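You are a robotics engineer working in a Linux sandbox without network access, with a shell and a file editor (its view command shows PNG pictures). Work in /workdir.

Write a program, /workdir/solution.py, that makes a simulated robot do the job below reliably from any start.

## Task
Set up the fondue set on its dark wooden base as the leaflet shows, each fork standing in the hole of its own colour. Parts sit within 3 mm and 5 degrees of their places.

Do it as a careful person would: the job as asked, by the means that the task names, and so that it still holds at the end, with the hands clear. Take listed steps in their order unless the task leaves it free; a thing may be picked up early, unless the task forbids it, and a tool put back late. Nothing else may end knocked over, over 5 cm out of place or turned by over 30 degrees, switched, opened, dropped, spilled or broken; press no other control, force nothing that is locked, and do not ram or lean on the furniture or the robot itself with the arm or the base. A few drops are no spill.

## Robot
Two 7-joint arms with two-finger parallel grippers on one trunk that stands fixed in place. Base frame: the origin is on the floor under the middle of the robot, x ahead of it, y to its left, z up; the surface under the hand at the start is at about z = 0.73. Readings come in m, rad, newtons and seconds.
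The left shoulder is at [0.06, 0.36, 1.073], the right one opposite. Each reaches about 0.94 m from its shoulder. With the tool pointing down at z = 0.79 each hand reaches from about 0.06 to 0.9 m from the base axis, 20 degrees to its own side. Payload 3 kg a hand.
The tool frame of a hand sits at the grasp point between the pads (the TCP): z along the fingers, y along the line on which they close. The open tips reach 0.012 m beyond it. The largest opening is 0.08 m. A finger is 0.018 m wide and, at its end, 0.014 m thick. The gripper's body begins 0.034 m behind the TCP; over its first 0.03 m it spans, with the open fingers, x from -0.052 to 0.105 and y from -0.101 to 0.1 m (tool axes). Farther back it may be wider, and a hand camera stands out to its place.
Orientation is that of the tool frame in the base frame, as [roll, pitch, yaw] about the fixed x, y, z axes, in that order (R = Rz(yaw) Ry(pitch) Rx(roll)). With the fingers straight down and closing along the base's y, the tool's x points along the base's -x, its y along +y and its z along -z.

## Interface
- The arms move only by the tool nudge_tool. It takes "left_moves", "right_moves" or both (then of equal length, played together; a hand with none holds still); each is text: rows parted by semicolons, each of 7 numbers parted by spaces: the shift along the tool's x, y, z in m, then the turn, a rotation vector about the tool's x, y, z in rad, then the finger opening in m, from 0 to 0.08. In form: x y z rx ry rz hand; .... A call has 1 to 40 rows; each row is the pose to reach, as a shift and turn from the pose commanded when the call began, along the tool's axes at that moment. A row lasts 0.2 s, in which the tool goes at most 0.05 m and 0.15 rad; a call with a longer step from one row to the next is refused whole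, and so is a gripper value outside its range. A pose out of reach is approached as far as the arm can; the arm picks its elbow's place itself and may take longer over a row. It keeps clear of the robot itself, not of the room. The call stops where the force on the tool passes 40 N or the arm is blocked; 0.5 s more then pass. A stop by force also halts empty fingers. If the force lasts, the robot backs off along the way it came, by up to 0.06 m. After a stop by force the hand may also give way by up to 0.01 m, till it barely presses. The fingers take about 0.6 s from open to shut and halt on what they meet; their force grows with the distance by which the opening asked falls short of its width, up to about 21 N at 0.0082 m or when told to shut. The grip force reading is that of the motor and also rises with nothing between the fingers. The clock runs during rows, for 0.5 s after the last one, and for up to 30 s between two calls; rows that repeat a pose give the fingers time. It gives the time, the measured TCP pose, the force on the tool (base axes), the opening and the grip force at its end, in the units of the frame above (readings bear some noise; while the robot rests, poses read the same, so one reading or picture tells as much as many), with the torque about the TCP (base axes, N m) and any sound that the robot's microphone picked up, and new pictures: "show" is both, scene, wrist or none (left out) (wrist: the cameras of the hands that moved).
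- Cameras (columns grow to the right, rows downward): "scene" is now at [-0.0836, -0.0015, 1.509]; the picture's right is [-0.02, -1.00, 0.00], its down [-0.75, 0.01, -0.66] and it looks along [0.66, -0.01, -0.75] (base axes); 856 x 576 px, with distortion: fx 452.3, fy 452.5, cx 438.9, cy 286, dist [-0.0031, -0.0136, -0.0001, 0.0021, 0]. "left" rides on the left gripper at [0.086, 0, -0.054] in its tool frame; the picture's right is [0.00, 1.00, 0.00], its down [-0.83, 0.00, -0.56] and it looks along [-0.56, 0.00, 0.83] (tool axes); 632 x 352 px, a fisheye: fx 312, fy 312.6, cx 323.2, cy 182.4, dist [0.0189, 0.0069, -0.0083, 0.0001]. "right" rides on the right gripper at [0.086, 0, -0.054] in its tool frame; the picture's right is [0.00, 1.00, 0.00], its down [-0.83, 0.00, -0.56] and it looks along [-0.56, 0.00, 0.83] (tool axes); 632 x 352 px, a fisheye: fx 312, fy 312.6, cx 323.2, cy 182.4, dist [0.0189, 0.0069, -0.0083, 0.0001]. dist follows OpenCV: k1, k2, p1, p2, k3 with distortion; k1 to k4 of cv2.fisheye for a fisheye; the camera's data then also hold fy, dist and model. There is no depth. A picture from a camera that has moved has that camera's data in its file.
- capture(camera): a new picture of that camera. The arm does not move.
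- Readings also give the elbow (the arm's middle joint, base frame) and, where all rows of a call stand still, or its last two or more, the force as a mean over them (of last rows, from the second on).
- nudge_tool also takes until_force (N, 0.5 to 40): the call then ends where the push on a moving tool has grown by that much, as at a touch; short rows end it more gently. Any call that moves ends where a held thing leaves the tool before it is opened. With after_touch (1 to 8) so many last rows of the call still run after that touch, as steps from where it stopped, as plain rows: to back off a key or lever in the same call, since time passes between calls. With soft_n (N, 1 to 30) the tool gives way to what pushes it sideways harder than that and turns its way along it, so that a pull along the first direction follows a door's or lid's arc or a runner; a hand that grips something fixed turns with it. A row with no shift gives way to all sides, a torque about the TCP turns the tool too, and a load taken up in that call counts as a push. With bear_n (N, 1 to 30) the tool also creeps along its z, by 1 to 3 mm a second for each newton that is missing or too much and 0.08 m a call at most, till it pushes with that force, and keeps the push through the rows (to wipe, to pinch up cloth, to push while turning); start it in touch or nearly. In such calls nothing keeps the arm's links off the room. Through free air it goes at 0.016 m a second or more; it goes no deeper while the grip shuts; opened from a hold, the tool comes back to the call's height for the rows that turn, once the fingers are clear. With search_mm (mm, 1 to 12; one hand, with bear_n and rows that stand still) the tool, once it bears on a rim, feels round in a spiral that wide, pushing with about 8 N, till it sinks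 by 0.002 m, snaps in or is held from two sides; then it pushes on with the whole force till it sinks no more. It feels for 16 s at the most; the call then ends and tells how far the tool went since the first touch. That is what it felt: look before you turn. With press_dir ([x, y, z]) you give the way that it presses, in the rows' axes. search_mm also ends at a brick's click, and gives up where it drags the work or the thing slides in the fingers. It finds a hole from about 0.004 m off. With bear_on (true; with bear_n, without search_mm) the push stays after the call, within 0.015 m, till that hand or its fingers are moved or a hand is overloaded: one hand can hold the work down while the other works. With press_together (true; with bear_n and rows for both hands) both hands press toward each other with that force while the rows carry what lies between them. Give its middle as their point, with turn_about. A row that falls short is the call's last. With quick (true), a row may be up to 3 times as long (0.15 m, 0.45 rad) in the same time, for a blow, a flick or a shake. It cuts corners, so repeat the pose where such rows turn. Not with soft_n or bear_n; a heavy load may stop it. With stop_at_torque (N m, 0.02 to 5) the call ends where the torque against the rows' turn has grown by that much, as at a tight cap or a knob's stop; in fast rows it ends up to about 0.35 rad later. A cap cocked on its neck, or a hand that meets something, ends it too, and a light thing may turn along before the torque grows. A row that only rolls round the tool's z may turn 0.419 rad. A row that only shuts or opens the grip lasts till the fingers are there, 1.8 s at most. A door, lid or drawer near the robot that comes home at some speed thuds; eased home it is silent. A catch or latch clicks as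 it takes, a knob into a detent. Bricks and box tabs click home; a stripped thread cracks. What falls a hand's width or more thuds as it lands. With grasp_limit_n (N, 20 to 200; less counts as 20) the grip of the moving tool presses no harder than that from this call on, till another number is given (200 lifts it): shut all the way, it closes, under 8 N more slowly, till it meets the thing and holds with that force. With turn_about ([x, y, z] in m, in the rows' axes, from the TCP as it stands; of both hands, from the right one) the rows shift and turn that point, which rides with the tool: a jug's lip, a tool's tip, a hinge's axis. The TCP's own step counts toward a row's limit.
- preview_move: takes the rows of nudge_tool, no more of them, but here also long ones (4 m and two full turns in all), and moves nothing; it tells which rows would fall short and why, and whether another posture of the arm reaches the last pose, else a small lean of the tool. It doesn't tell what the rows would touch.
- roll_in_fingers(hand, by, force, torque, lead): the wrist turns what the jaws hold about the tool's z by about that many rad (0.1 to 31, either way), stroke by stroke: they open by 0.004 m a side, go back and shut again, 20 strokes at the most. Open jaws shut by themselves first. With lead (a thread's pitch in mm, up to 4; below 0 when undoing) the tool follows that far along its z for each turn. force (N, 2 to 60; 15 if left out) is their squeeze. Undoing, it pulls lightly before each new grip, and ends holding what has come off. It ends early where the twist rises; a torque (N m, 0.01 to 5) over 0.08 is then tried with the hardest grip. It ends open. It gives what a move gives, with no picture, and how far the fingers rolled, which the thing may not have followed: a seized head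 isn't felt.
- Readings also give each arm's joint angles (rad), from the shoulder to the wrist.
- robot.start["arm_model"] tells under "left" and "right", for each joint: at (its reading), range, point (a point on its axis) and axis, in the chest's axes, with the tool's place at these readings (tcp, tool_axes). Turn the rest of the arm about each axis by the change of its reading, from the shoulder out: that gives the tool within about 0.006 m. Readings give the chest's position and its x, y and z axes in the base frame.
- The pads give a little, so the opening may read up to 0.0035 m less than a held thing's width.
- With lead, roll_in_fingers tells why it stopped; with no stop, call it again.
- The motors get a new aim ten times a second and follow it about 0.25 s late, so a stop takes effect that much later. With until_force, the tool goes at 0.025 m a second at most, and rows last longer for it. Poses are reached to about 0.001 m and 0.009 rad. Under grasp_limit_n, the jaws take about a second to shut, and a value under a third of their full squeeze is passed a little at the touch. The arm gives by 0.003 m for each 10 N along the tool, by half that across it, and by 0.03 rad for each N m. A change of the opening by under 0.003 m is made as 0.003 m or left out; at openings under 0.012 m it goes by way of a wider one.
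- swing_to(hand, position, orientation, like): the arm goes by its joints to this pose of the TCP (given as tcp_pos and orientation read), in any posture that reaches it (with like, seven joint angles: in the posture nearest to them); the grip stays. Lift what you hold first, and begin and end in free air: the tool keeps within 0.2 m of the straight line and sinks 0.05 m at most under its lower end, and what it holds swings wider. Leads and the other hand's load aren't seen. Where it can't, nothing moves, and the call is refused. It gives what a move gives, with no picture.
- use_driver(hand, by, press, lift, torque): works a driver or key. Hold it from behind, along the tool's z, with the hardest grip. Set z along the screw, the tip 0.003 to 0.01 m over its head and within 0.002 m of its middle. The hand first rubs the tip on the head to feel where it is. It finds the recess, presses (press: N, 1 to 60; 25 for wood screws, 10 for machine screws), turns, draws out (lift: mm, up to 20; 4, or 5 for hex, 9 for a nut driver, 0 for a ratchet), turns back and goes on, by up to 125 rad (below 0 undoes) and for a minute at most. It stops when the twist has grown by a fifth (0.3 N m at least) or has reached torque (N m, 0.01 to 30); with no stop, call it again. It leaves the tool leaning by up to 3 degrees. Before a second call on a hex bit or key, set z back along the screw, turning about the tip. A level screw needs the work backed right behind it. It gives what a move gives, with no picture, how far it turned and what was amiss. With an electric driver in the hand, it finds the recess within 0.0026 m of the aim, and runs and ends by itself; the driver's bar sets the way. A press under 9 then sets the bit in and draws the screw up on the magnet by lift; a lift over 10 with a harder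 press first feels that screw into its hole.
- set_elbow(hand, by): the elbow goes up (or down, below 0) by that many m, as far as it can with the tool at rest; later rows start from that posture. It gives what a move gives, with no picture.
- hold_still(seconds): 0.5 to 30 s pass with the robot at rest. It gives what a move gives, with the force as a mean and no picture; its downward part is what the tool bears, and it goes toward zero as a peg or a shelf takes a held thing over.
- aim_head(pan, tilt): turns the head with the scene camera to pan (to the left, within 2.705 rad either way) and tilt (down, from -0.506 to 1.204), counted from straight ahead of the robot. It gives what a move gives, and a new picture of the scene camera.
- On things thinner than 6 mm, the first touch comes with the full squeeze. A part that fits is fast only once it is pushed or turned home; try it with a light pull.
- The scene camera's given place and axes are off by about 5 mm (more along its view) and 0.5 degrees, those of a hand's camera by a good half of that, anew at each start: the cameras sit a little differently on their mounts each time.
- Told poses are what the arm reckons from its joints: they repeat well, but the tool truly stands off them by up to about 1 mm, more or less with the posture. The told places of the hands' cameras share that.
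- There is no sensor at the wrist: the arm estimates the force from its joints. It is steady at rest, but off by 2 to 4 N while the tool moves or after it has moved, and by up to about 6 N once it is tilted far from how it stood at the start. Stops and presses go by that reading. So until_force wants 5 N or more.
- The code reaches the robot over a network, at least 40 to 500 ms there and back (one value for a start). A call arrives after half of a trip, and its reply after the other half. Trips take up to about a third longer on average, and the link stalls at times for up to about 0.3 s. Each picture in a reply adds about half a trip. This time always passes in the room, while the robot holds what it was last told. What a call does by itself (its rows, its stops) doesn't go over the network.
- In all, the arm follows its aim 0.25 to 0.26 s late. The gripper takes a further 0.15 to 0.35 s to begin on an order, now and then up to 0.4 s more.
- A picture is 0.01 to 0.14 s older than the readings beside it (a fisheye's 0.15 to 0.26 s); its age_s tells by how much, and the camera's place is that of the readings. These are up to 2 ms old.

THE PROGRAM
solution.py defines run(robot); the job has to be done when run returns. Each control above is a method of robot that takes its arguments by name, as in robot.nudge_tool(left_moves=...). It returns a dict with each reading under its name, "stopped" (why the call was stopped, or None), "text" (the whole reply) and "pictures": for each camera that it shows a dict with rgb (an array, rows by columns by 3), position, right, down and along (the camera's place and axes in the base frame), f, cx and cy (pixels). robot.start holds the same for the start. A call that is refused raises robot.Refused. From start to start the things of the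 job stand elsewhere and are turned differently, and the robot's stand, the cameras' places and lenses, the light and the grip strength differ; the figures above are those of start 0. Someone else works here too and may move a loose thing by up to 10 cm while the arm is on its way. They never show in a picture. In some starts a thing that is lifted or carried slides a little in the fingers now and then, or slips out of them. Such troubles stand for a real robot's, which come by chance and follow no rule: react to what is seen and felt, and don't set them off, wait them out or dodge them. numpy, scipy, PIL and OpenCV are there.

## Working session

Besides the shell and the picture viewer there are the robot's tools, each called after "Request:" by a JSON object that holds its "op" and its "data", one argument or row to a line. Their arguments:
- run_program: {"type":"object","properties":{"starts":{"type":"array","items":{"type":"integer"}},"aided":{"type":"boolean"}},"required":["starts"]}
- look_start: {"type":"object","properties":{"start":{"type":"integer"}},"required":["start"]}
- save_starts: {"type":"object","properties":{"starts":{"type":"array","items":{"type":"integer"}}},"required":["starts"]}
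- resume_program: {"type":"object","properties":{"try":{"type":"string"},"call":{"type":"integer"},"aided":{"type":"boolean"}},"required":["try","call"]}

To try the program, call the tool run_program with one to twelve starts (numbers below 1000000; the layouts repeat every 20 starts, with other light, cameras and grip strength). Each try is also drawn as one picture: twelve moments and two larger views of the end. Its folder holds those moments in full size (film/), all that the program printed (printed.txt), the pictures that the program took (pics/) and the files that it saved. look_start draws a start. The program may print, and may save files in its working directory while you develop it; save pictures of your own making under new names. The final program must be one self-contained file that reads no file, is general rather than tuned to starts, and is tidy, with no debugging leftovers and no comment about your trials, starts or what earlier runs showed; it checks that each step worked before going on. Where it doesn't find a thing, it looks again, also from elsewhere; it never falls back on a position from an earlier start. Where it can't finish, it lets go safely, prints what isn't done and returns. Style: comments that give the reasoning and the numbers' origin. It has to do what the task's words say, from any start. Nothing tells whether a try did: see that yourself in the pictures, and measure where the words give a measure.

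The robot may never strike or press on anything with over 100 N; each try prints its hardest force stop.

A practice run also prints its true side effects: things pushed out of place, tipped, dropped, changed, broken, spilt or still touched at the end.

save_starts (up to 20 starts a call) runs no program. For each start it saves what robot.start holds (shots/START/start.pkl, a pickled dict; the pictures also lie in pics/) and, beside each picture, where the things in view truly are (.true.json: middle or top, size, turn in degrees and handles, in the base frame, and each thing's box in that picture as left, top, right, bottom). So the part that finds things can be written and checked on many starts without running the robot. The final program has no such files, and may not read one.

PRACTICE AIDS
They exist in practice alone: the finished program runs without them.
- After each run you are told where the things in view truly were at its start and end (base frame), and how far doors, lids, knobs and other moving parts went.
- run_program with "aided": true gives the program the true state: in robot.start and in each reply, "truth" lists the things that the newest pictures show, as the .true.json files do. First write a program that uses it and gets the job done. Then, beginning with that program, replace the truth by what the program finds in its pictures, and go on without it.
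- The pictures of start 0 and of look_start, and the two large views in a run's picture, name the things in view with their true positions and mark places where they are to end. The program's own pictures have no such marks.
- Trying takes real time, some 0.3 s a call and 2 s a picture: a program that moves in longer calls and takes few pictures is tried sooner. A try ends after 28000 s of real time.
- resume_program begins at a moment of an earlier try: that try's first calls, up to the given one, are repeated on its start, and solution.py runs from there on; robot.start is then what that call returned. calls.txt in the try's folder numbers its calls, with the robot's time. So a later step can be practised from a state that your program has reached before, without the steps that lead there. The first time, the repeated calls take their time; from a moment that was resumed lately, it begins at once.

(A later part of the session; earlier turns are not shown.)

```bash
cd /workdir; cat src/30_*
```

```text
# ---------------------------------------------------------------------------------------------
# The kit. Sizes were measured in close views and by touch. Each part's frame has its origin in
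# the middle of its underside and z along its axis; the base's x runs along its length.
# ---------------------------------------------------------------------------------------------

DECK, BLOCK_TOP, BOARD_THICKNESS = 0.020, 0.045, 0.009
FORK_HOLES = np.array([[x, y, BLOCK_TOP] for x in (-0.127, 0.127) for y in (0.05, 0.0, -0.05)])
LEG_HOLES = np.array([0.059 * heading(a) + DECK * Z for a in np.radians([90, 210, 330])])
PAINT_RADIUS, FORK_HOLE_RADIUS, LEG_HOLE_RADIUS, RECESS_RADIUS = 0.013, 0.006, 0.0041, 0.029
# Against the wood, brass has less blue for its green, the red enamel less green for its red, and
# paper more blue for its red.
GOLD_INSIDE, RED_INSIDE, PALE_INSIDE = unit([[0, -0.6, 1], [-0.5, 1, 0.3], [0.4, 0, -1]])
FINE = 0.002                    # spacing of the points that fill the height map

# The base lies in a nest of battens on the parts board, which also bears the racks and rails.
BOARD = ((-0.42, -0.093, -BOARD_THICKNESS), (0.42, 0.217, 0.0))
BLOCKS = (((-0.145, -0.075, 0), (-0.109, 0.075, BLOCK_TOP)),
          ((0.109, -0.075, 0), (0.145, 0.075, BLOCK_TOP)))
FORK_RACK = ((0.167, 0.139, 0), (0.413, 0.165, 0.030))
LEG_RACK = ((-0.158, 0.149, 0), (-0.032, 0.175, 0.011))
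FIXTURES = Solid(boxes=[
    BOARD, *BLOCKS, FORK_RACK, LEG_RACK, ((-0.145, -0.075, 0), (0.145, 0.075, DECK)),
    ((-0.155, -0.085, 0), (0.155, 0.085, 0.006)),
    ((-0.369, -0.088, 0), (-0.361, 0.052, 0.008)), ((-0.299, -0.088, 0), (-0.291, 0.052, 0.008))])
FIXTURE_SURFACE = FIXTURES.points(FINE)
FORK_SLOTS = np.array([[0.185 + 0.042 * i, 0.152, 0.0] for i in range(6)])
LEG_SLOTS = np.array([[-0.05 - 0.045 * i, 0.162, 0.003] for i in range(3)])

BASE_MARKS = Edges.join(
    [circle(PAINT_RADIUS, BLOCK_TOP, BRIGHT_INSIDE, 24, hole) for hole in FORK_HOLES]
    + [circle(FORK_HOLE_RADIUS, BLOCK_TOP, DARK_INSIDE, 16, hole) for hole in FORK_HOLES]
    + [circle(LEG_HOLE_RADIUS, DECK, DARK_INSIDE, 16, hole) for hole in LEG_HOLES])


def base_marks(eye):
    """The paint rings and holes, which give the base's pose finely from close by."""
    return BASE_MARKS


def base_outline(eye):
    """What shows of the base and its board from afar; it tells their two ends apart."""
    return Edges.join([BASE_MARKS, box_outline(*BOARD, eye, ANY, 0.02)]
                      + [box_outline(*block, eye, DARK_INSIDE, 0.01) for block in BLOCKS])


# The leaflet is a sheet that leans back on two ribs and a foot plate; y points to its reader.
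LEAFLET_HALF, LEAFLET_DEPTH, LEAFLET_HEIGHT, LEAFLET_RIDGE = 0.21, 0.0965, 0.265, -0.0575
LEAFLET = Solid(boxes=[
    ((-LEAFLET_HALF, np.interp(z, (0, LEAFLET_HEIGHT), (-LEAFLET_DEPTH, LEAFLET_RIDGE - 0.004)), z),
     (LEAFLET_HALF, np.interp(z, (0, LEAFLET_HEIGHT), (LEAFLET_DEPTH, LEAFLET_RIDGE)),
      z + LEAFLET_HEIGHT / 20)) for z in np.arange(20) * LEAFLET_HEIGHT / 20])
LEAFLET_SURFACE = LEAFLET.points(FINE)


def leaflet_outline(eye):
    """The sheet's top and sides, and its foot (from the front) or the plate's (from behind)."""
    top, front, back = (np.array([0, y, z]) for y, z in (
        (LEAFLET_RIDGE, LEAFLET_HEIGHT), (LEAFLET_DEPTH, 0), (-LEAFLET_DEPTH, 0.002)))
    side, from_behind = LEAFLET_HALF * X, eye[1] < 0
    foot = back if from_behind else front
    pieces = [line(top - side, top + side, Z, PALE_INSIDE, 40),
              line(foot - side, foot + side, -Z, PALE_INSIDE, 40)]
    for end in (side, -side):
        pieces.append(line(top + end, front + end, end, PALE_INSIDE, 20))
        pieces.append(line(back + end, front + end, end, PALE_INSIDE, 12 * from_behind))
    return Edges.join(pieces)


GREY = (0.6, 1.5)               # blue over red of a colourless thing in any light; wood has 0.5
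AIMED_MISFIT = 0.67             # a third of the job's tolerance is kept in hand for errors of sight
UPSET = 0.12                    # three times the tilt that a socket allows a rod


def tint_of(colours):
    """How colours depart from grey, whatever their brightness; the 10 added keep grain out."""
    logs = np.log(colours + 10)
    return logs - logs.mean(-1, keepdims=True)


class Part(Solid):
    """One part of the set: its shape, its look and how it is held. Its seat and its likeliest
    pose are in the base's frame; it has no pose while it is held or before it is first found."""

    shape = ()                  # tubes, and boxes if any
    circles = ()                # (radius, height) of those that show from afar; a rod has none
    patch = ()                  # (radius, height) of circles on which its colour is read
    blueness = (0.0, np.inf)    # the range of its blue as a share of its red
    stands_at = 0.0             # how far over the board it is laid out
    period = 0.0                # the turn after which it looks and fits the same; 0 if round
    grip_radius = 0.0           # where the TCP stands: 0 on the axis, else astride a wall
    grip_height = 0.0
    widths = ()                 # the least and the most that the fingers read when they hold it
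    opening = FULL_OPENING
    most_lean = np.radians(45)
    over_flange = False         # whether the finger tips stand just above a part of it
    sink = 0.0                  # how far it goes into what holds it
    sockets = ()                # for a rod, the places where it can stand

    def __init__(self, pose=None):
        super().__init__(*self.shape)
        self.name = type(self).__name__.lower()
        self.surface, self.skin = self.points(FINE), self.points(0.008)
        self.height, self.radius = self.surface[:, 2].max(), self.tubes[:, 1].max()
        self.middle = self.height / 2 * Z
        self.patch_points = np.concatenate([ring_points(r, z, 24) for r, z in self.patch])
        self.pose, self.lost = pose, pose is None
        self.fallen = False                     # whether it is a rod that is in no socket
        self.in_hand = None                     # while it is held: its pose in the tool frame
        self.seat, self.rests_on = None, []
        self.displaced = []                     # the forks moved out of its way, with their places
        self.tries, self.allowed = 0, AIMED_MISFIT

    # Its look

    def edges(self, eye):
        """The edges of its body, for a camera at `eye`."""
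        raise NotImplementedError

    def marks(self, eye):
        """Further edges, which tell how a round body is turned."""
        return []

    def unhidden(self, pieces, eye):
        edges = Edges.join(pieces)
        return edges.only(~self.hides(edges.points, eye))

    def outline(self, eye):
        return self.unhidden(self.edges(eye) + self.marks(eye), eye)

    def marks_found(self, view, pose):
        """How many points of its marks lie on edges of the picture, and how many are in sight."""
        edges, normals, _ = edges_in_sight(view, lambda eye: self.unhidden(self.marks(eye), eye), pose)
        pixels = view.project(pose(edges.points))
        found, weight = match_edges(view, pixels, normals, edges.contrast, 2)
        return np.sum(weight * (np.abs(np.sum((found - pixels) * normals, 1)) < 1.6)), len(weight)

    def colour_in(self, view, pose):
        colours = view.colours(pose(self.patch_points))
        return np.median(colours, 0) + 1 if len(colours) else None

    def shows(self, view, fit):
        """Whether a fit is one of this part, by its edges and by its colour."""
        colour = self.colour_in(view, fit.pose)
        return fit.support > 0.45 and fit.in_view > 0.25 and (
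            colour is None or self.blueness[0] < colour[2] / colour[0] < self.blueness[1])

    # Its grips

    def grips(self):
        """Tool poses in the part's frame; turned about the part's axis they give all others."""
        grips = []
        for lean in np.radians(np.arange(-45, 46, 7.5)):
            # A leaning finger's corner reaches lower than its tip.
            rise = (0.009 * abs(np.sin(lean)) + 0.012 * (np.cos(lean) - 1)) * self.over_flange
            grips += [Pose((0, y, self.grip_height + rise), tool_turn(0, lean))
                      for y in {self.grip_radius, -self.grip_radius}
                      if abs(lean) < self.most_lean + 1e-6]
        return grips

    def can_grip(self, p, R, fallen):
        return np.ones(p.shape[:-1], bool)

    def readings(self, pose):
        """The poses that look the same as this one, yet call for other grips."""
        return [pose]

    def settled(self, in_hand, width):
        """Its pose in the tool frame once the fingers have closed on it to this width."""
        return in_hand

    # Its seat

    @property
    def aim(self):
        """The seat, moved most of the way to where the parts under it were seen to stand."""
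        offsets = [below.pose.p - below.seat.p for below in self.rests_on]
        return self.seat.shifted(0.7 * np.mean(offsets, 0) * (1, 1, 0)) if offsets else self.seat

    @property
    def misfit(self):
        """How far from its seat it was last seen, as a share of the job's 3 mm and 5 degrees."""
        if self.lost or self.pose is None or self.seat is None:
            return np.inf
        off = self.seat.inv() @ self.pose
        turn = wrap(off.yaw, self.period) if self.period else 0
        return max(np.linalg.norm(off(self.middle) - self.middle) / 0.003,
                   np.hypot(off.tilt, turn) / np.radians(5))


class Cup(Part):
    shape = ([(0.025, 0.028, 0.0, 0.036), (0.0, 0.025, 0.0, 0.003)],)
    circles = ((0.025, 0.036), (0.028, 0.036))
    patch, blueness = ((0.008, 0.0355), (0.016, 0.0355)), GREY
    grip_height, widths, opening, sink = 0.027, (0.052, 0.059), 0.076, 0.0105

    def edges(self, eye):
        # The polished wall mirrors the wood around it; only the bright lip stands out.
        return [circle(0.025, 0.0356, DARK_INSIDE, 64), circle(0.028, 0.0349, BRIGHT_INSIDE, 64)]


class Crown(Part):
    shape = ([(0.0, 0.024, 0.0, 0.006), (0.0, 0.029, 0.006, 0.010), (0.0105, 0.0145, 0.010, 0.024)],)
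    circles = ((0.029, 0.009), (0.0105, 0.024))
    patch, blueness = ((0.017, 0.010), (0.026, 0.010)), (0.0, 0.72)
    period = np.pi / 6
    grip_height, widths, opening, sink = 0.0245, (0.025, 0.032), 0.052, 0.006
    most_lean, over_flange = np.radians(30), True
    DOTS = Edges.join([circle(0.0025, 0.010, DARK_INSIDE, 8, 0.022 * heading(a))
                       for a in np.radians(np.arange(0, 360, 30))])

    def edges(self, eye):
        return [rim(0.0288, 0.009, 1, 1, eye, GOLD_INSIDE), rim(0.0288, 0.0067, 1, -1, eye, GOLD_INSIDE),
                circle(0.01075, 0.0235, DARK_INSIDE, 32)]

    def marks(self, eye):
        return [self.DOTS]


class Ring(Part):
    shape = ([(0.047, 0.071, 0.0, 0.009)],)
    circles = ((0.071, 0.006), (0.047, 0.006))
    patch, blueness = ((0.052, 0.009), (0.066, 0.009)), GREY
    stands_at = 0.008
    period = 2 * np.pi / 3
    grip_radius, grip_height, widths, opening, sink = 0.059, 0.009, (0.021, 0.028), 0.044, 0.0095
    most_lean = np.radians(22.5)
    HOLES = Edges.join([circle(0.0045, 0.009, ANY, 20, hole) for hole in LEG_HOLES])

    def edges(self, eye):
        return [rim(r, z, wall, face, eye, DARK_INSIDE, count=72)
                for r, wall in ((0.071, 1), (0.047, -1))
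                for z, face in ((0.0086, 1), (0.0005, -1))]

    def marks(self, eye):
        return [self.HOLES]

    def can_grip(self, p, R, fallen):
        """Between the holes, so that the pins come up clear of the fingers."""
        return np.linalg.norm(p[..., None, :2] - LEG_HOLES[:, :2], axis=-1).min(-1) > 0.02


class Pot(Part):
    shape = ([(0.0712, 0.0745, 0.024, 0.079), (0.0, 0.069, 0.013, 0.024), (0.0, 0.046, 0.0, 0.013)],
             [((-0.019, 0.070, 0.058), (0.019, 0.091, 0.0652)),
              ((-0.019, -0.091, 0.058), (0.019, -0.070, 0.0652))])
    circles = ((0.071, 0.079), (0.0745, 0.079))
    patch, blueness = ((0.04, 0.079), (0.06, 0.079)), GREY
    period = np.pi
    grip_radius, grip_height, widths, opening, sink = 0.073, 0.066, (0.0008, 0.0075), 0.030, 0.0065
    most_lean = np.radians(22.5)

    def edges(self, eye):
        return [circle(0.071, 0.0778, -RED_INSIDE, 120), fillet(0.0744, 0.0795, 1, 0.0024, eye, count=120),
                flanks(0.0744, 0.025, 0.070, eye, count=16),
                fillet(0.0744, 0.009, -1, 0.015, eye, count=120)]

    def marks(self, eye):
        # The boxes above are the handles' cores; their skins lie 1 mm further out, rounded.
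        handles = Edges.join([box_outline(low - 0.001, high + 0.001, eye, ANY, 0.0015, 0.0042)
                              for low, high in self.boxes])
        return [handles.only(np.abs(handles.points[:, 1]) > 0.078)]

    def can_grip(self, p, R, fallen):
        """Beside a handle, and with the camera on that side, so that it sees the handle."""
        beside = np.abs(p[..., 0])
        return (beside > 0.034) & (beside < 0.064) & (R[..., 0, 0] * p[..., 0] < 0)


class Collar(Part):
    shape = ([(0.040, 0.070, 0.0, 0.005), (0.040, 0.076, 0.005, 0.008), (0.040, 0.043, 0.008, 0.024)],)
    circles = ((0.076, 0.007), (0.040, 0.024))
    patch, blueness = ((0.055, 0.008), (0.069, 0.008)), GREY
    grip_radius, grip_height, widths, opening, sink = 0.0415, 0.0225, (0.0008, 0.0075), 0.026, 0.0065
    most_lean, over_flange = np.radians(22.5), True

    def edges(self, eye):
        return [rim(0.076, 0.008, 1, 1, eye, count=96), rim(0.076, 0.006, 1, -1, eye, count=96),
                rim(0.043, 0.0235, 1, 1, eye, crease=ANY), circle(0.0399, 0.0235)]


class Rod(Part):
    """A part that stands only in a socket. One that has fallen is taken from the side, and the
    other hand then takes it from there as if it stood."""

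    barrel = ()                 # radius, bottom and top of its thick stretch
    holds = ()                  # the heights at which it may be taken from the side

    @property
    def barrel_middle(self):
        return np.mean(self.barrel[1:]) * Z

    def likeness(self, colours):
        """A measure that is higher on its barrel than on what is around."""
        raise NotImplementedError

    def socket_at(self, pose):
        """The pose, nearest to this one, in which it stands in a socket; None if it is in none."""
        return next((upright(socket, pose.yaw) for socket in self.sockets
                     if pose.tilt < UPSET and np.linalg.norm(socket - pose.p) < 0.01), None)

    def side_grips(self):
        """Tool poses across it, which stop the finger tips 1.5 mm short of what it lies on."""
        grips = []
        for z, side, degrees in itertools.product(self.holds, (1, -1), (75, 90, 105)):
            # The camera, or the hand's lean, may be toward its top only where that leaves the
            # other hand room.
            if z + 0.11 < self.grip_height or side == 1 and degrees >= 90:
                lean = np.radians(degrees)
                short = 0.012 * np.sin(lean) + 0.009 * abs(np.cos(lean)) - self.barrel[0] + 0.0015
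                grips.append(Pose((-side * short, 0, z), tool_turn(0, side * lean)))
        return grips


class Leg(Rod):
    shape = ([(0.0, 0.00375, 0.0, 0.087), (0.0, 0.0073, 0.008, 0.079)],)
    barrel = (0.0073, 0.008, 0.079)
    patch, blueness = ((0.0073, 0.03), (0.0073, 0.055)), GREY
    grip_height, widths, opening, sink = 0.060, (0.011, 0.018), 0.030, 0.008
    sockets = (*LEG_SLOTS, *(LEG_HOLES - sink * Z))
    holds = (0.018, 0.028)

    def edges(self, eye):
        return [flanks(0.0073, 0.010, 0.077, eye, DARK_INSIDE, 24),
                rim(0.0073, 0.008, 1, -1, eye, DARK_INSIDE, count=32),
                rim(0.0073, 0.079, 1, 1, eye, DARK_INSIDE, ANY, count=32)]

    def likeness(self, colours):
        return -np.log(colours.mean(-1) + 10) - 2 * np.linalg.norm(tint_of(colours), axis=-1)

    def readings(self, pose):
        return [pose, pose @ Pose(self.height * Z, rot(np.pi * X))][:1 + (pose.tilt > UPSET)]


class Fork(Rod):
    shape = ([(0.0, 0.0052, 0.0, 0.088), (0.0, 0.002, 0.088, 0.165)],
             [((-0.004, -0.0004, 0.165), (0.004, 0.0004, 0.194))])
    barrel = (0.0052, 0.0, 0.088)
    patch = ((0.001, 0.045), (0.001, 0.06), (0.001, 0.075))
    period = np.pi
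    grip_height, widths, opening, sink = 0.175, (0.0008, 0.012), 0.018, 0.035
    sockets = (*FORK_SLOTS, *(FORK_HOLES - sink * Z))
    holds = (0.015, 0.035, 0.055, 0.075, 0.11)
    STEM = Solid(shape[0])
    # The head is a Y of wire. Its two branches show well; the tines are mostly between the pads.
    BRANCHES = [Pose(0.165 * Z, rot(slant * Y)) for slant in (0.29, -0.29)]
    tint = None                 # of its handle, once that has been seen

    def edges(self, eye):
        return [flanks(0.0052, 0.003, 0.085, eye, count=16), rim(0.0051, 0.0, 1, -1, eye, count=32),
                rim(0.0052, 0.0882, 1, 1, eye, count=32)]

    def marks(self, eye):
        return [flanks(0.002, 0.1, 0.16, eye, count=10)] + [
            flanks(0.0012, 0.005, 0.0095, pose.inv()(eye), count=8).placed(pose) for pose in self.BRANCHES]

    def unhidden(self, pieces, eye):
        edges = Edges.join(pieces)
        return edges.only(~self.STEM.hides(edges.points, eye))

    def likeness(self, colours):
        tints, hue = tint_of(colours), unit(self.tint)
        return np.maximum(tints @ hue - np.linalg.norm(np.cross(tints, hue), axis=-1), 0)

    def shows(self, view, fit):
        """Its thin edges are matched by chance more often, so its colour must be in sight. The
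        glossy handle mirrors the wood, which moves its hue by up to 35 degrees and takes up to a
        third of its tint; steel and wood have less than half of it."""
        colour = self.colour_in(view, fit.pose)
        if colour is None or fit.support < 0.55 or fit.in_view < 0.25:
            return False
        return self.tint is None or tint_of(colour) @ unit(self.tint) > max(
            np.cos(np.radians(42)) * np.linalg.norm(tint_of(colour)), 0.5 * np.linalg.norm(self.tint))

    def can_grip(self, p, R, fallen):
        """Across both tines, which keeps it from turning. After a fall its turn is known only
        roughly; it is then taken by the flat of its head, which the pads turn square."""
        return np.abs(R[..., int(fallen), 1]) > 0.999

    def settled(self, in_hand, width):
        # Held by its head: across the tines that reads 8 mm, by the flat 2 mm.
        closing = in_hand.R[1]
        turn = np.arctan2(closing[1], closing[0]) - (np.pi / 2 if width < 0.0045 else 0)
        return spun(in_hand, wrap(turn, np.pi))
```

```bash
cd /workdir; cat src/40_*
```

```text
# ---------------------------------------------------------------------------------------------
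# Finding things, and what is known of the table
# ---------------------------------------------------------------------------------------------

TABLE_LEVEL = 0.73              # as given; the base's fit then tells it more finely
# How far things may stand from where they are expected, as (three shifts, three turns).
BASE_FROM_AFAR = (0.008, 0.008, 0.008, 0.004, 0.004, 0.015)
BASE_FROM_NEAR = (0.002, 0.002, 0.0015, 0.004, 0.004, 0.006)
IN_SOCKET = (0.003, 0.003, 0.001, 0.02, 0.02, 0.03)
ON_END = (0.008, 0.008, 0.001, 0.01, 0.01, 0)
LYING = (0.005, 0.002, 0.008, 0.03, 0.1, 0)     # x across the rod and level, z along it
HELD_UP = (0.003, 0.003, 0.005, 0.08, 0.08, 0)
# A lost part may be anywhere this near to where it was last known, and stand on a block.
DOUBT = Solid([(0.0, 0.07, BLOCK_TOP, BLOCK_TOP)]).points(FINE)


def slopes(view, z):
    """The picture redrawn on the height map's cells, as if all that it shows lay at height z:
    for each colour, the slope of its logarithm, as a complex number."""
    pixels = view.project(HeightMap.places(z))
    shade = np.log(view.read(pixels) + 25)
    return (cv2.Sobel(shade, -1, 0, 1) + 1j * cv2.Sobel(shade, -1, 1, 0)) * view.frames(pixels)[..., None]


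def peaks(scores, count):
    """The cells of the highest peaks that stand at least 2 cm apart."""
    cells = np.argwhere((scores >= cv2.dilate(scores, np.ones((17, 17)))) & (scores > 0))
    return [tuple(cell) for cell in cells[np.argsort(-scores[tuple(cells.T)])[:count]]]


def cell_place(cell, z):
    return np.append(HeightMap.ORIGIN + np.multiply(cell, HeightMap.CELL), z)


def roundness(view, circles, level):
    """For each cell, how well the picture's edges run round it on these circles (radius, height
    over `level`)."""
    votes = 0
    for radius, z in circles:
        slope = slopes(view, level + z)
        # Squaring a slope doubles its angle, so it counts the same whichever side is lighter.
        edges = np.sum(slope ** 2, -1) / (np.sum(np.abs(slope) ** 2, -1) + 0.5)
        offsets = grid(*[(radius + 0.008, HeightMap.CELL)] * 2) @ [1, 1j]
        band = np.exp(-0.5 * ((np.abs(offsets) - radius) / 0.002) ** 2)
        ring = band / band.sum() * np.exp(2j * np.angle(offsets))
        votes += (cv2.filter2D(edges.real.astype(np.float32), -1, ring.real)
                  + cv2.filter2D(edges.imag.astype(np.float32), -1, ring.imag))
    return votes


def bars(view, rod, level, where):
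    """The places and directions of the clearest bars of a rod's colour and size at this level,
    among the cells `where`."""
    radius, bottom, top = rod.barrel
    pixels = view.project(HeightMap.places(level))
    likeness = rod.likeness(view.read(pixels)).astype(np.float32)
    offsets = grid(*[((top - bottom) / 2, HeightMap.CELL)] * 2) @ [1, 1j]
    angles, scores = np.radians(np.arange(0, 180, 7.5)), []
    for angle in angles:
        local = offsets * np.exp(-1j * angle)
        strips = [np.exp(-0.5 * ((local.imag - side * (radius + 0.007)) / 0.002) ** 2)
                  * (np.abs(local.real) < 0.4 * (top - bottom)) for side in (0, 1, -1)]
        middle, left, right = (cv2.filter2D(likeness, -1, strip / strip.sum()) for strip in strips)
        scores.append(middle - np.maximum(left, right))
    scores = np.array(scores) * view.frames(pixels) * where
    return [(cell_place(cell, level), heading(angles[np.argmax(scores[:, cell[0], cell[1]])]))
            for cell in peaks(scores.max(0), 12)]


def resting(floor, rod, place, way, eye):
    """The pose in which a rod rests on the floor and looks, from `eye`, as if its barrel were at
    `place` and it pointed along `way`; straight up stands for a rod on end. One picture tells a
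    thin thing's distance and pitch poorly, so each pitch is slid along the line of sight as far as
    it can go, and the lowest of them is kept."""
    radius, bottom, top = rod.barrel
    spine = np.arange(0, rod.height, 0.004)
    radii = np.where((spine >= bottom) & (spine < top), radius, 0.002)
    sight = unit(place - eye)
    slides = place + np.arange(-0.25, 0.1, 0.0005)[:, None, None] * sight
    slides = slides[np.logical_and.accumulate(floor.gap(slides) > 0)]
    across = unit(np.cross(way, sight))
    level = unit(np.cross(across, Z) * (np.cross(across, Z) @ way))
    axes = [Z] if way is Z else [rot(np.radians(pitch) * across) @ level for pitch in np.arange(-75, 76, 2.5)]
    poses = []
    for axis in axes:
        underside = np.outer(spine - rod.barrel_middle[2], axis) - np.outer(radii, Z) * np.hypot(*axis[:2])
        R = upright((0, 0, 0), np.arctan2(axis[1], axis[0]) + np.pi / 2).R @ rot(np.arccos(axis[2]) * X)
        poses += [Pose(middle[0] - R @ rod.barrel_middle, R)
                  for middle in slides[floor.gap(underside + slides) > 0][-1:]]
    return min(poses, key=lambda pose: pose(rod.surface.mean(0))[2], default=Pose(place))


def fit_rod(view, rod, pose, sigma):
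    """Fits a rod that is in no socket, so that its turn has to be sought all round."""
    frame = pose @ Pose(rod.barrel_middle)
    fit = search([view], rod.outline, Guess(pose, sigma, frame))
    if rod.period and fit.support > 0.45:
        fits = [search([view], rod.outline, Guess(spun(fit.pose, turn), 0.4 * np.array(sigma), frame))
                for turn in np.arange(0, rod.period, np.pi / 6)]
        fit = max(fits, key=lambda fit: fit.merit)
    return fit


def base_guesses(view):
    """Poses at which six round marks lie like the base's paint rings."""
    level = TABLE_LEVEL + BOARD_THICKNESS
    marks = roundness(view, [(PAINT_RADIUS, BLOCK_TOP), (FORK_HOLE_RADIUS, BLOCK_TOP)], level)
    marks = cv2.dilate(marks, np.ones((3, 3)))
    yaws, scores = np.radians(np.arange(0, 180, 2)), []
    for yaw in yaws:
        steps = np.round(FORK_HOLES @ rot(yaw * Z).T / HeightMap.CELL).astype(int)[:, :2]
        scores.append(sum(np.roll(marks, -step, (0, 1)) for step in steps))
    scores = np.array(scores)
    return [upright(cell_place(cell, level), yaws[np.argmax(scores[:, cell[0], cell[1]])] + end)
            for cell in peaks(scores.max(0), 3) for end in (0, np.pi)]


def find_base(view):
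    """The best fit of base and board anywhere in a picture from afar."""
    return max((search([view], base_outline, Guess(pose, [0.006, 0.006, 0.006, 0, 0, 0.02]))
                for pose in base_guesses(view)), key=lambda fit: fit.support)


def find_leaflet(view, base):
    """The leaflet stands along the side of the board that bears the racks, facing it."""
    side = BOARD[1][1] + LEAFLET_DEPTH + 0.01
    guesses = [Guess(base @ upright((x, side, -BOARD_THICKNESS), np.pi), [0.04, 0.02, 0, 0, 0, 0.05])
               for x in np.linspace(-0.3, 0.3, 7)]
    return max((search([view], leaflet_outline, guess) for guess in guesses),
               key=lambda fit: fit.support * fit.in_view).pose


def fit_round(view, part, pose, shift, tilt):
    """Fits a round part that stands near `pose`. Its turn is sought all round if the picture
    holds the whole of it; else, where one stray edge could pass for its marks, only nearby."""
    def guess(pose, sigma):
        # The top is what shows best, so a tilt is counted about that.
        return Guess(pose, sigma, pose @ Pose(part.height * Z))

    def evidence(pose):
        found, in_sight = part.marks_found(view, pose)
        return found - 0.5 * in_sight           # up to half of them lie on some edge by chance

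    fit = search([view], lambda eye: part.unhidden(part.edges(eye), eye),
                 guess(pose, [shift, shift, 0.004, tilt, tilt, 0]))
    if part.period:
        whole = view.frames(view.project(fit.pose(part.skin))).mean() > 0.9
        span = part.period / 2 if whole else 0.1
        # Steps of 1 mm at its rim, which is two or three pixels in a close view.
        turned = max((spun(fit.pose, turn) for turn in np.arange(-span, span, 0.001 / part.radius)),
                     key=evidence)
        fit = search([view], part.outline, guess(turned, [0.002, 0.002, 0.002, 0.03, 0.03, 0.04]))
    return fit


class Table:
    """The base's pose, and all else relative to it, so that a better look at the base sets the
    rest right as well."""

    def __init__(self, base, leaflet):
        self.base, self.leaflet = base, base.inv() @ leaflet
        self.parts = []
        self.clutter = np.zeros((0, 3))

    def of(self, kind):
        return [part for part in self.parts if isinstance(part, kind)]

    def standing(self, *but):
        return [part for part in self.parts if part.pose is not None and part not in but]

    def screens(self, but=None):
        """What may hide things from a camera, without the part or the FIXTURES looked at."""
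        return ([(self.base, FIXTURES)] * (but is not FIXTURES) + [(self.base @ self.leaflet, LEAFLET)]
                + [(self.base @ part.pose, part) for part in self.standing(but)])

    def heights(self, *but):
        level = self.base.p[2] - BOARD_THICKNESS
        heights = HeightMap(level, HeightMap(level))
        heights.add(self.base(np.concatenate(
            [FIXTURE_SURFACE, self.leaflet(LEAFLET_SURFACE)]
            + [part.pose(part.surface) for part in self.standing(*but)])))
        heights.clutter.add(self.base(np.concatenate(
            [self.clutter] + [DOUBT + part.pose.p + part.height * Z
                              for part in self.standing(*but) if part.lost])))
        return heights

    def beyond_board(self, level):
        """How far each cell of the height map is outside the board."""
        local = self.base.inv()(HeightMap.places(level))[..., :2]
        return np.max(np.maximum(BOARD[0][:2] - local, local - BOARD[1][:2]), -1)

    def note_clutter(self, view):
        """Clear edges round the board that no known thing explains are taken as the rims of
        other things, up to 45 mm high. The wood's grain stays under the threshold."""
        level = self.base.p[2] - BOARD_THICKNESS
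        floor = HeightMap.places(level)
        outside = self.beyond_board(level)
        bare = (outside > 0) & (outside < 0.25)
        bare[bare] = view.behind(self.screens()).sees(floor[bare])
        bare = cv2.erode(bare.astype(np.uint8), np.ones((9, 9))) > 0
        rims = floor[bare & (np.sum(np.abs(slopes(view, level)) ** 2, -1) > 0.5)]
        sight = view.pose.p - rims
        self.clutter = self.base.inv()(np.concatenate(
            [rims + z * sight / sight[:, 2:] for z in (0.015, 0.03, 0.045)]))

    def is_free(self, part, pose):
        """Whether the middle of a part at this pose would be outside all that is known."""
        middle = pose(part.middle)
        bodies = [(Pose(), (*BLOCKS[1][1][:2], DECK)),
                  (self.leaflet, (LEAFLET_HALF, LEAFLET_DEPTH, LEAFLET_HEIGHT))]
        bodies += [(other.pose @ Pose(other.middle), other.middle + 0.7 * other.radius * (X + Y))
                   for other in self.standing(part) if not other.lost]
        return not any(np.all(np.abs(body.inv()(middle)) < half) for body, half in bodies)

    def vacant(self, part):
        """The poses in which a rod could stand in a socket that no other part takes up."""
        return [Pose(socket) for socket in part.sockets
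                if all(np.linalg.norm(other.pose.p - socket) > 0.01 for other in self.standing(part))]

    def measure_rod(self, view, rod, pose):
        # A rod that is in a socket is nearer to its middle than an earlier look can tell.
        socket = rod.socket_at(pose)
        if socket:
            return search([view], rod.outline, Guess(self.base @ socket, IN_SOCKET))
        floor, on_end = self.heights(*self.of(Rod)), pose.tilt < UPSET
        sigma = ON_END if on_end else LYING

        def rested(pose):
            return resting(floor, rod, pose(rod.barrel_middle), Z if on_end else pose.axis, view.pose.p)

        pose = rested(self.base @ pose)
        fit = search([view], rod.outline, Guess(pose, sigma, pose @ Pose(rod.barrel_middle)))
        return fit_rod(view, rod, rested(fit.pose), sigma) if fit.support > 0.4 else fit

    def measure(self, view, part, pose):
        """The fit of a part near a pose in the base's frame, or None if it isn't seen there."""
        view = view.behind(self.screens(part))
        if isinstance(part, Rod):
            fit = self.measure_rod(view, part, pose)
            # Many things look like a fork's handle, so a loose one must show its steel too.
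            needed = 0.0 if part.socket_at(self.base.inv() @ fit.pose) else 0.4
        else:
            fit = fit_round(view, part, self.base @ pose, 0.005, 0.1)
            # The head camera's word on the turn is only a first guess; a hand's must be sure.
            needed = 0.6 if view.arm else 0.0
        if part.period and needed:
            found, in_sight = part.marks_found(view, fit.pose)
            if found < needed * max(in_sight, 16):
                return None
        return fit if part.shows(view, fit) else None

    def note(self, part, fit):
        """Takes a part's pose from a fit, or counts it as lost if there is none."""
        part.lost = fit is None
        if fit:
            part.pose = self.base.inv() @ fit.pose
            part.fallen = isinstance(part, Rod) and not part.socket_at(part.pose)
        return not part.lost

    def round_guesses(self, view, part):
        level = self.base.p[2] + part.stands_at
        return [upright(cell_place(cell, level))
                for cell in peaks(roundness(view, part.circles, level), 8)]

    def rod_guesses(self, view, rod):
        """Poses in which a fallen rod, lying or on end, would look like a bar in the picture. A
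        hand camera is trusted with that up to 0.5 m, where the rod is 6 pixels wide."""
        level, eye = self.base.p[2] + rod.barrel[0], view.pose.p
        where = self.beyond_board(level) < 0.35
        if view.arm:
            where &= np.linalg.norm(HeightMap.places(level) - eye, axis=-1) < 0.5
        floor, guesses = self.heights(*self.of(Rod)), []
        for place, way in bars(view, rod, level, where):
            guesses += [resting(floor, rod, place, end * way, eye) for end in (1, -1)[:1 + bool(rod.period)]]
            # One that stands on end points away from under the camera.
            if abs(unit(np.cross(way, eye - place))[2]) < 0.15:
                guesses.append(resting(floor, rod, place, Z, eye))
        view = view.behind(self.screens(rod))
        return [pose for pose in guesses if view.sees(pose(rod.patch_points)).any()]

    def find(self, view, part, decoys=()):
        """Searches the whole picture for a part, except at the places of things that have already
        passed for it; notes its pose and tells if it is there."""
        guesses = (self.rod_guesses if isinstance(part, Rod) else self.round_guesses)(view, part)
        poses = [self.base.inv() @ guess for guess in guesses] + self.vacant(part)
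        fits = [self.measure(view, part, pose) for pose in [part.pose, *poses]
                if pose and self.is_free(part, pose)]
        twins = [(twin, (self.base @ twin.pose).inv()) for twin in self.standing(part)
                 if type(twin) is type(part) and not twin.lost]

        def is_new(fit):
            # What lies in line with another part of its kind is that part, seen at a wrong depth.
            beyond = 2 * fit.pose(part.patch_points.mean(0)) - view.pose.p
            return (self.is_free(part, self.base.inv() @ fit.pose)
                    and not any(twin.hides(local([beyond]), local(view.pose.p)) for twin, local in twins)
                    and all(np.linalg.norm(fit.pose(part.middle) - decoy) > 0.03 for decoy in decoys))

        fits = [fit for fit in fits if fit and is_new(fit)]
        best = max(fits, key=lambda fit: fit.support * np.sqrt(fit.in_view), default=None)
        return self.note(part, best)
```

```bash
cd /workdir; cat src/50_*
```

```text
# ---------------------------------------------------------------------------------------------
# Choosing grips, viewpoints and routes
# ---------------------------------------------------------------------------------------------

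TURNS = np.radians(np.arange(0, 360, 7.5))
STAND_OFF = 0.07                # from here, over its grip, the camera sees the whole of a part
MOST_LEAN = np.radians(65)      # beyond this, what is said of the posture no longer holds
MEETING_PLACE = np.array([0.52, 0.0, 1.06])     # in easy reach of both arms, and over everything


def stack(poses):
    return np.array([pose.p for pose in poses]), np.array([pose.R for pose in poses])


class Grips:
    """All grips on a part at one pose, by style and by turn about its axis: whether they are
    possible for an arm (score over 0), and how good they are (merit)."""

    def __init__(self, arm, heights, part, pose, fallen=False, sideways=False):
        self.arm, self.part, self.pose, self.sideways = arm, part, pose, sideways
        styles = part.side_grips() if sideways else part.grips()
        self.local = [[Pose(R=rot(turn * Z)) @ grip for turn in TURNS] for grip in styles]
        p, R = (np.array(a) for a in zip(*map(stack, self.local)))
        self.allowed = part.can_grip(p, R, fallen) | sideways
        p, R = self.tools = pose(p), pose.R @ R
        posture = Posture(arm, p + STAND_OFF * Z, R)
        lean = np.arccos(np.clip(-R[..., 2, 2], -1, 1))
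        self.score = np.minimum.reduce([arm.score(heights, p, R, part.opening), posture.ease,
                                        (MOST_LEAN - lean) / 0.15])
        # Best are an upright hand that needs little moving, and fingers clear of clutter.
        tips = carried(fingers(part.opening).points(0.007), p, R)
        amid_clutter = np.mean(tips[..., 2] < heights.clutter.within(0.005)[heights.cells(tips)], -1)
        turn = np.arccos(np.clip((np.sum(R * arm.pose.R, (-1, -2)) - 1) / 2, -1, 1))
        way = np.minimum(np.linalg.norm((p - arm.pose.p)[..., :2], axis=-1), 0.1)
        self.merit = (0.15 * self.score - 0.25 * lean - 0.03 * np.abs(posture.roll) - 0.02 * turn
                      - 0.3 * way - np.sqrt(amid_clutter))

    def avoid(self, points):
        """Marks down the grips that bring the hand near these points of the other hand. The two
        fingers' tips do come to 11 mm of each other."""
        tree, ok = KDTree(points), self.score > 0
        for skin, ample in ((fingers(self.part.opening).points(0.007), 0.01), (HAND_SKIN, 0.025)):
            gaps = tree.query(carried(skin, *self.tools)[ok], distance_upper_bound=ample)[0].min(-1)
            self.score[ok] = np.minimum(self.score[ok], 2 * gaps / ample - 1)
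        return self


class Transfer:
    """The best way for one arm to take a part from one pose to another with a single grip."""

    def __init__(self, source, target):
        part = self.part = source.part
        self.arm, self.sideways = source.arm, source.sideways
        turn = TURNS[None, :] - TURNS[:, None]
        fits = np.abs(wrap(turn, part.period)) < 1e-3 if part.period and not self.sideways else True
        score = np.minimum(source.score[:, :, None], target.score[:, None, :])
        score = np.where(source.allowed[:, :, None] & fits, score, -1)
        merit = np.where(score > 0, score + source.merit[:, :, None] + target.merit[:, None, :], -9)
        best = style, i, j = np.unravel_index(np.argmax(merit), merit.shape)
        self.score, self.merit = score[best], merit[best]
        self.source, self.target = source.pose, spun(target.pose, turn[i, j])
        self.tool = self.source @ source.local[style][i]

    def way_in(self):
        """Tool poses that lead into the grip: straight down till the tips are 4 mm beyond the
        part's top, then along its axis."""
        along = 0 if self.sideways else self.part.height - self.part.grip_height + 0.016
        clear = self.tool.shifted(along * self.source.axis)
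        return [clear.shifted((STAND_OFF - along) * Z), clear, self.tool]


def best_transfer(pairs):
    return max(itertools.starmap(Transfer, pairs), key=lambda transfer: transfer.merit)


def plan_transfer(sources, arms, heights, target, stages):
    """A transfer by one of these sets of grips straight to the target or, where no grip suits
    both ends well, to that one of the `stages` from which the best second one leads there."""
    def grips(pose):
        return {arm: Grips(arm, heights, sources[0].part, pose) for arm in arms}

    def best(sources, targets):
        return best_transfer((source, targets[source.arm]) for source in sources)

    targets = grips(target)
    plan = best(sources, targets)
    # A second handling has its own risk, so it must gain a third of the ample room.
    worth = plan.score + 0.33
    for stage in stages:
        if worth > 0.6:
            break
        first = best(sources, grips(stage))
        if first.score > worth:
            second = best(grips(first.target).values(), targets)
            if second.score > worth:
                plan, worth = first, min(first.score, second.score)
    return plan


def plan_hold_up(arms, heights, rod, poses):
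    """A transfer that takes a rod from the side and holds it out to the other hand, tilted by 45
    degrees so that neither hand has to lean further than that."""
    def held_up(arm):
        R = swing(Z, unit(Z + arm.mirror * Y))
        return Pose(MEETING_PLACE - R @ rod.middle, R)

    return best_transfer([Grips(arm, heights, rod, end, sideways=True) for end in (pose, held_up(arm))]
                         for arm in arms for pose in poses)


def plan_viewpoint(arms, heights, target, distance, slant):
    """The arm and tool pose whose camera has a free view of a point from this distance, or from
    a little further if need be, and as nearly as may be at this slant from the vertical."""
    R = np.array([tool_turn(yaw, np.radians(lean)) for yaw in TURNS[::2] for lean in range(-30, 31, 15)])
    along = R @ CAMERA_MOUNT.axis
    options = []
    for arm, further in itertools.product(arms, (0, 0.05, 0.1)):
        p = target - (distance + further) * along - R @ CAMERA_MOUNT.p
        sight = target - np.linspace(0.06, distance, 40)[:, None] * along[:, None]
        scores = [arm.score(layer, p, R, FULL_OPENING) for layer in (heights, heights.clutter)]
        score = np.minimum.reduce([*scores, heights.gap(sight, 0.01) / 0.01])
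        merit = (score - 0.05 * np.abs(Posture(arm, p, R).roll) - 5 * further
                 - 0.3 * np.linalg.norm(p - arm.pose.p, axis=1)
                 - 0.4 * np.abs(np.arccos(-along[:, 2]) - slant))
        options += [(merit[i], arm, Pose(p[i], R[i])) for i in np.flatnonzero(score > 0.3)]
    if not options:
        raise Trouble("no hand camera can get a view there")
    return max(options, key=lambda option: option[0])[1:]


def turning(arm, start, goal):
    """The tool's orientation as a function of the share of the way, and the whole angle. The
    lean and the turn about the vertical are blended apart, and the turn goes the way round
    that keeps the last joint within its range."""
    leans, yaws, rolls = [], [], []
    for pose in (start, goal):
        lean, away = swing(-Z, pose.axis), pose.p - arm.shoulder
        leans.append(rotvec(lean))
        yaws.append(Pose(R=lean.T @ pose.R @ DOWN).yaw)
        rolls.append(np.arctan2(away[1], away[0]) - arm.mirror * Posture(arm, pose.p, pose.R).roll)
    lean, turn = leans[1] - leans[0], rolls[1] - rolls[0]
    turn += wrap(yaws[1] - yaws[0] - turn)
    return (lambda t: rot(leans[0] + t * lean) @ rot((yaws[0] + t * turn) * Z) @ DOWN,
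            abs(turn) + np.linalg.norm(lean))


def plan_route(arm, heights, goal, load=None):
    """Rows that take the tool up, across and down to `goal`, no higher than the things on the
    way demand, and round them where that is shorter. `load` is a held part's skin, in the tool
    frame."""
    start = arm.pose
    orientation, angle = turning(arm, start, goal)
    skin = np.concatenate([HAND_SKIN, fingers(arm.width).points(0.01)] + [load] * (load is not None))
    aside = unit(np.cross(Z, goal.p - start.p))
    corners = [(start.p + goal.p) / 2] + [start.p + share * (goal.p - start.p) + offset * aside
                                          for share in (0.05, 0.5, 0.95)
                                          for offset in (-0.2, -0.13, -0.07, 0.07, 0.13, 0.2)]
    routes = []
    for corner in corners:
        way = np.array([start.p, corner, goal.p])
        lengths = np.cumsum([1e-9, *np.linalg.norm(np.diff(way, axis=0), axis=1)])
        t = np.linspace(0, 1, int(max(lengths[-1] / 0.012, angle / 0.06)) + 2)
        p = np.column_stack([np.interp(t * lengths[-1], lengths, c) for c in way.T])
        R = np.array([orientation(share) for share in t])
        body, wrist = carried(skin, p, R), Posture(arm, p, R).skin()
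        lack = np.max([below - layer.gap(points, sideways) for layer, points, (sideways, below) in (
            (heights, body, AMPLE_UNDER_WAY), (heights.clutter, body, AMPLE_UNDER_WAY),
            (heights, wrist, AMPLE_WRIST))], 0)
        # Each point is as high as its neighbours need, and the way rises and falls just once.
        z = np.pad(p[:, 2] + np.maximum(lack, 0), 1, "edge")
        z = np.max([z[:-2], z[1:-1], z[2:]], 0)
        p[:, 2] = np.minimum(np.maximum.accumulate(z), np.maximum.accumulate(z[::-1])[::-1])
        ease = Posture(arm, p, R).ease.min()
        cost = lengths[-1] + 3 * p[:, 2].max() - 0.2 * ease + 5 * (ease < -0.2)
        routes.append((cost, ease, [start, *map(Pose, p, R), goal]))
    _, ease, poses = min(routes, key=lambda route: route[0])
    if ease < -0.3:
        raise Trouble(f"the {arm.side} arm has no way there within its reach")
    # Rows of 25 mm are an easy pace, at which corners are cut by a few mm only.
    return straight(poses, 0.025)
```

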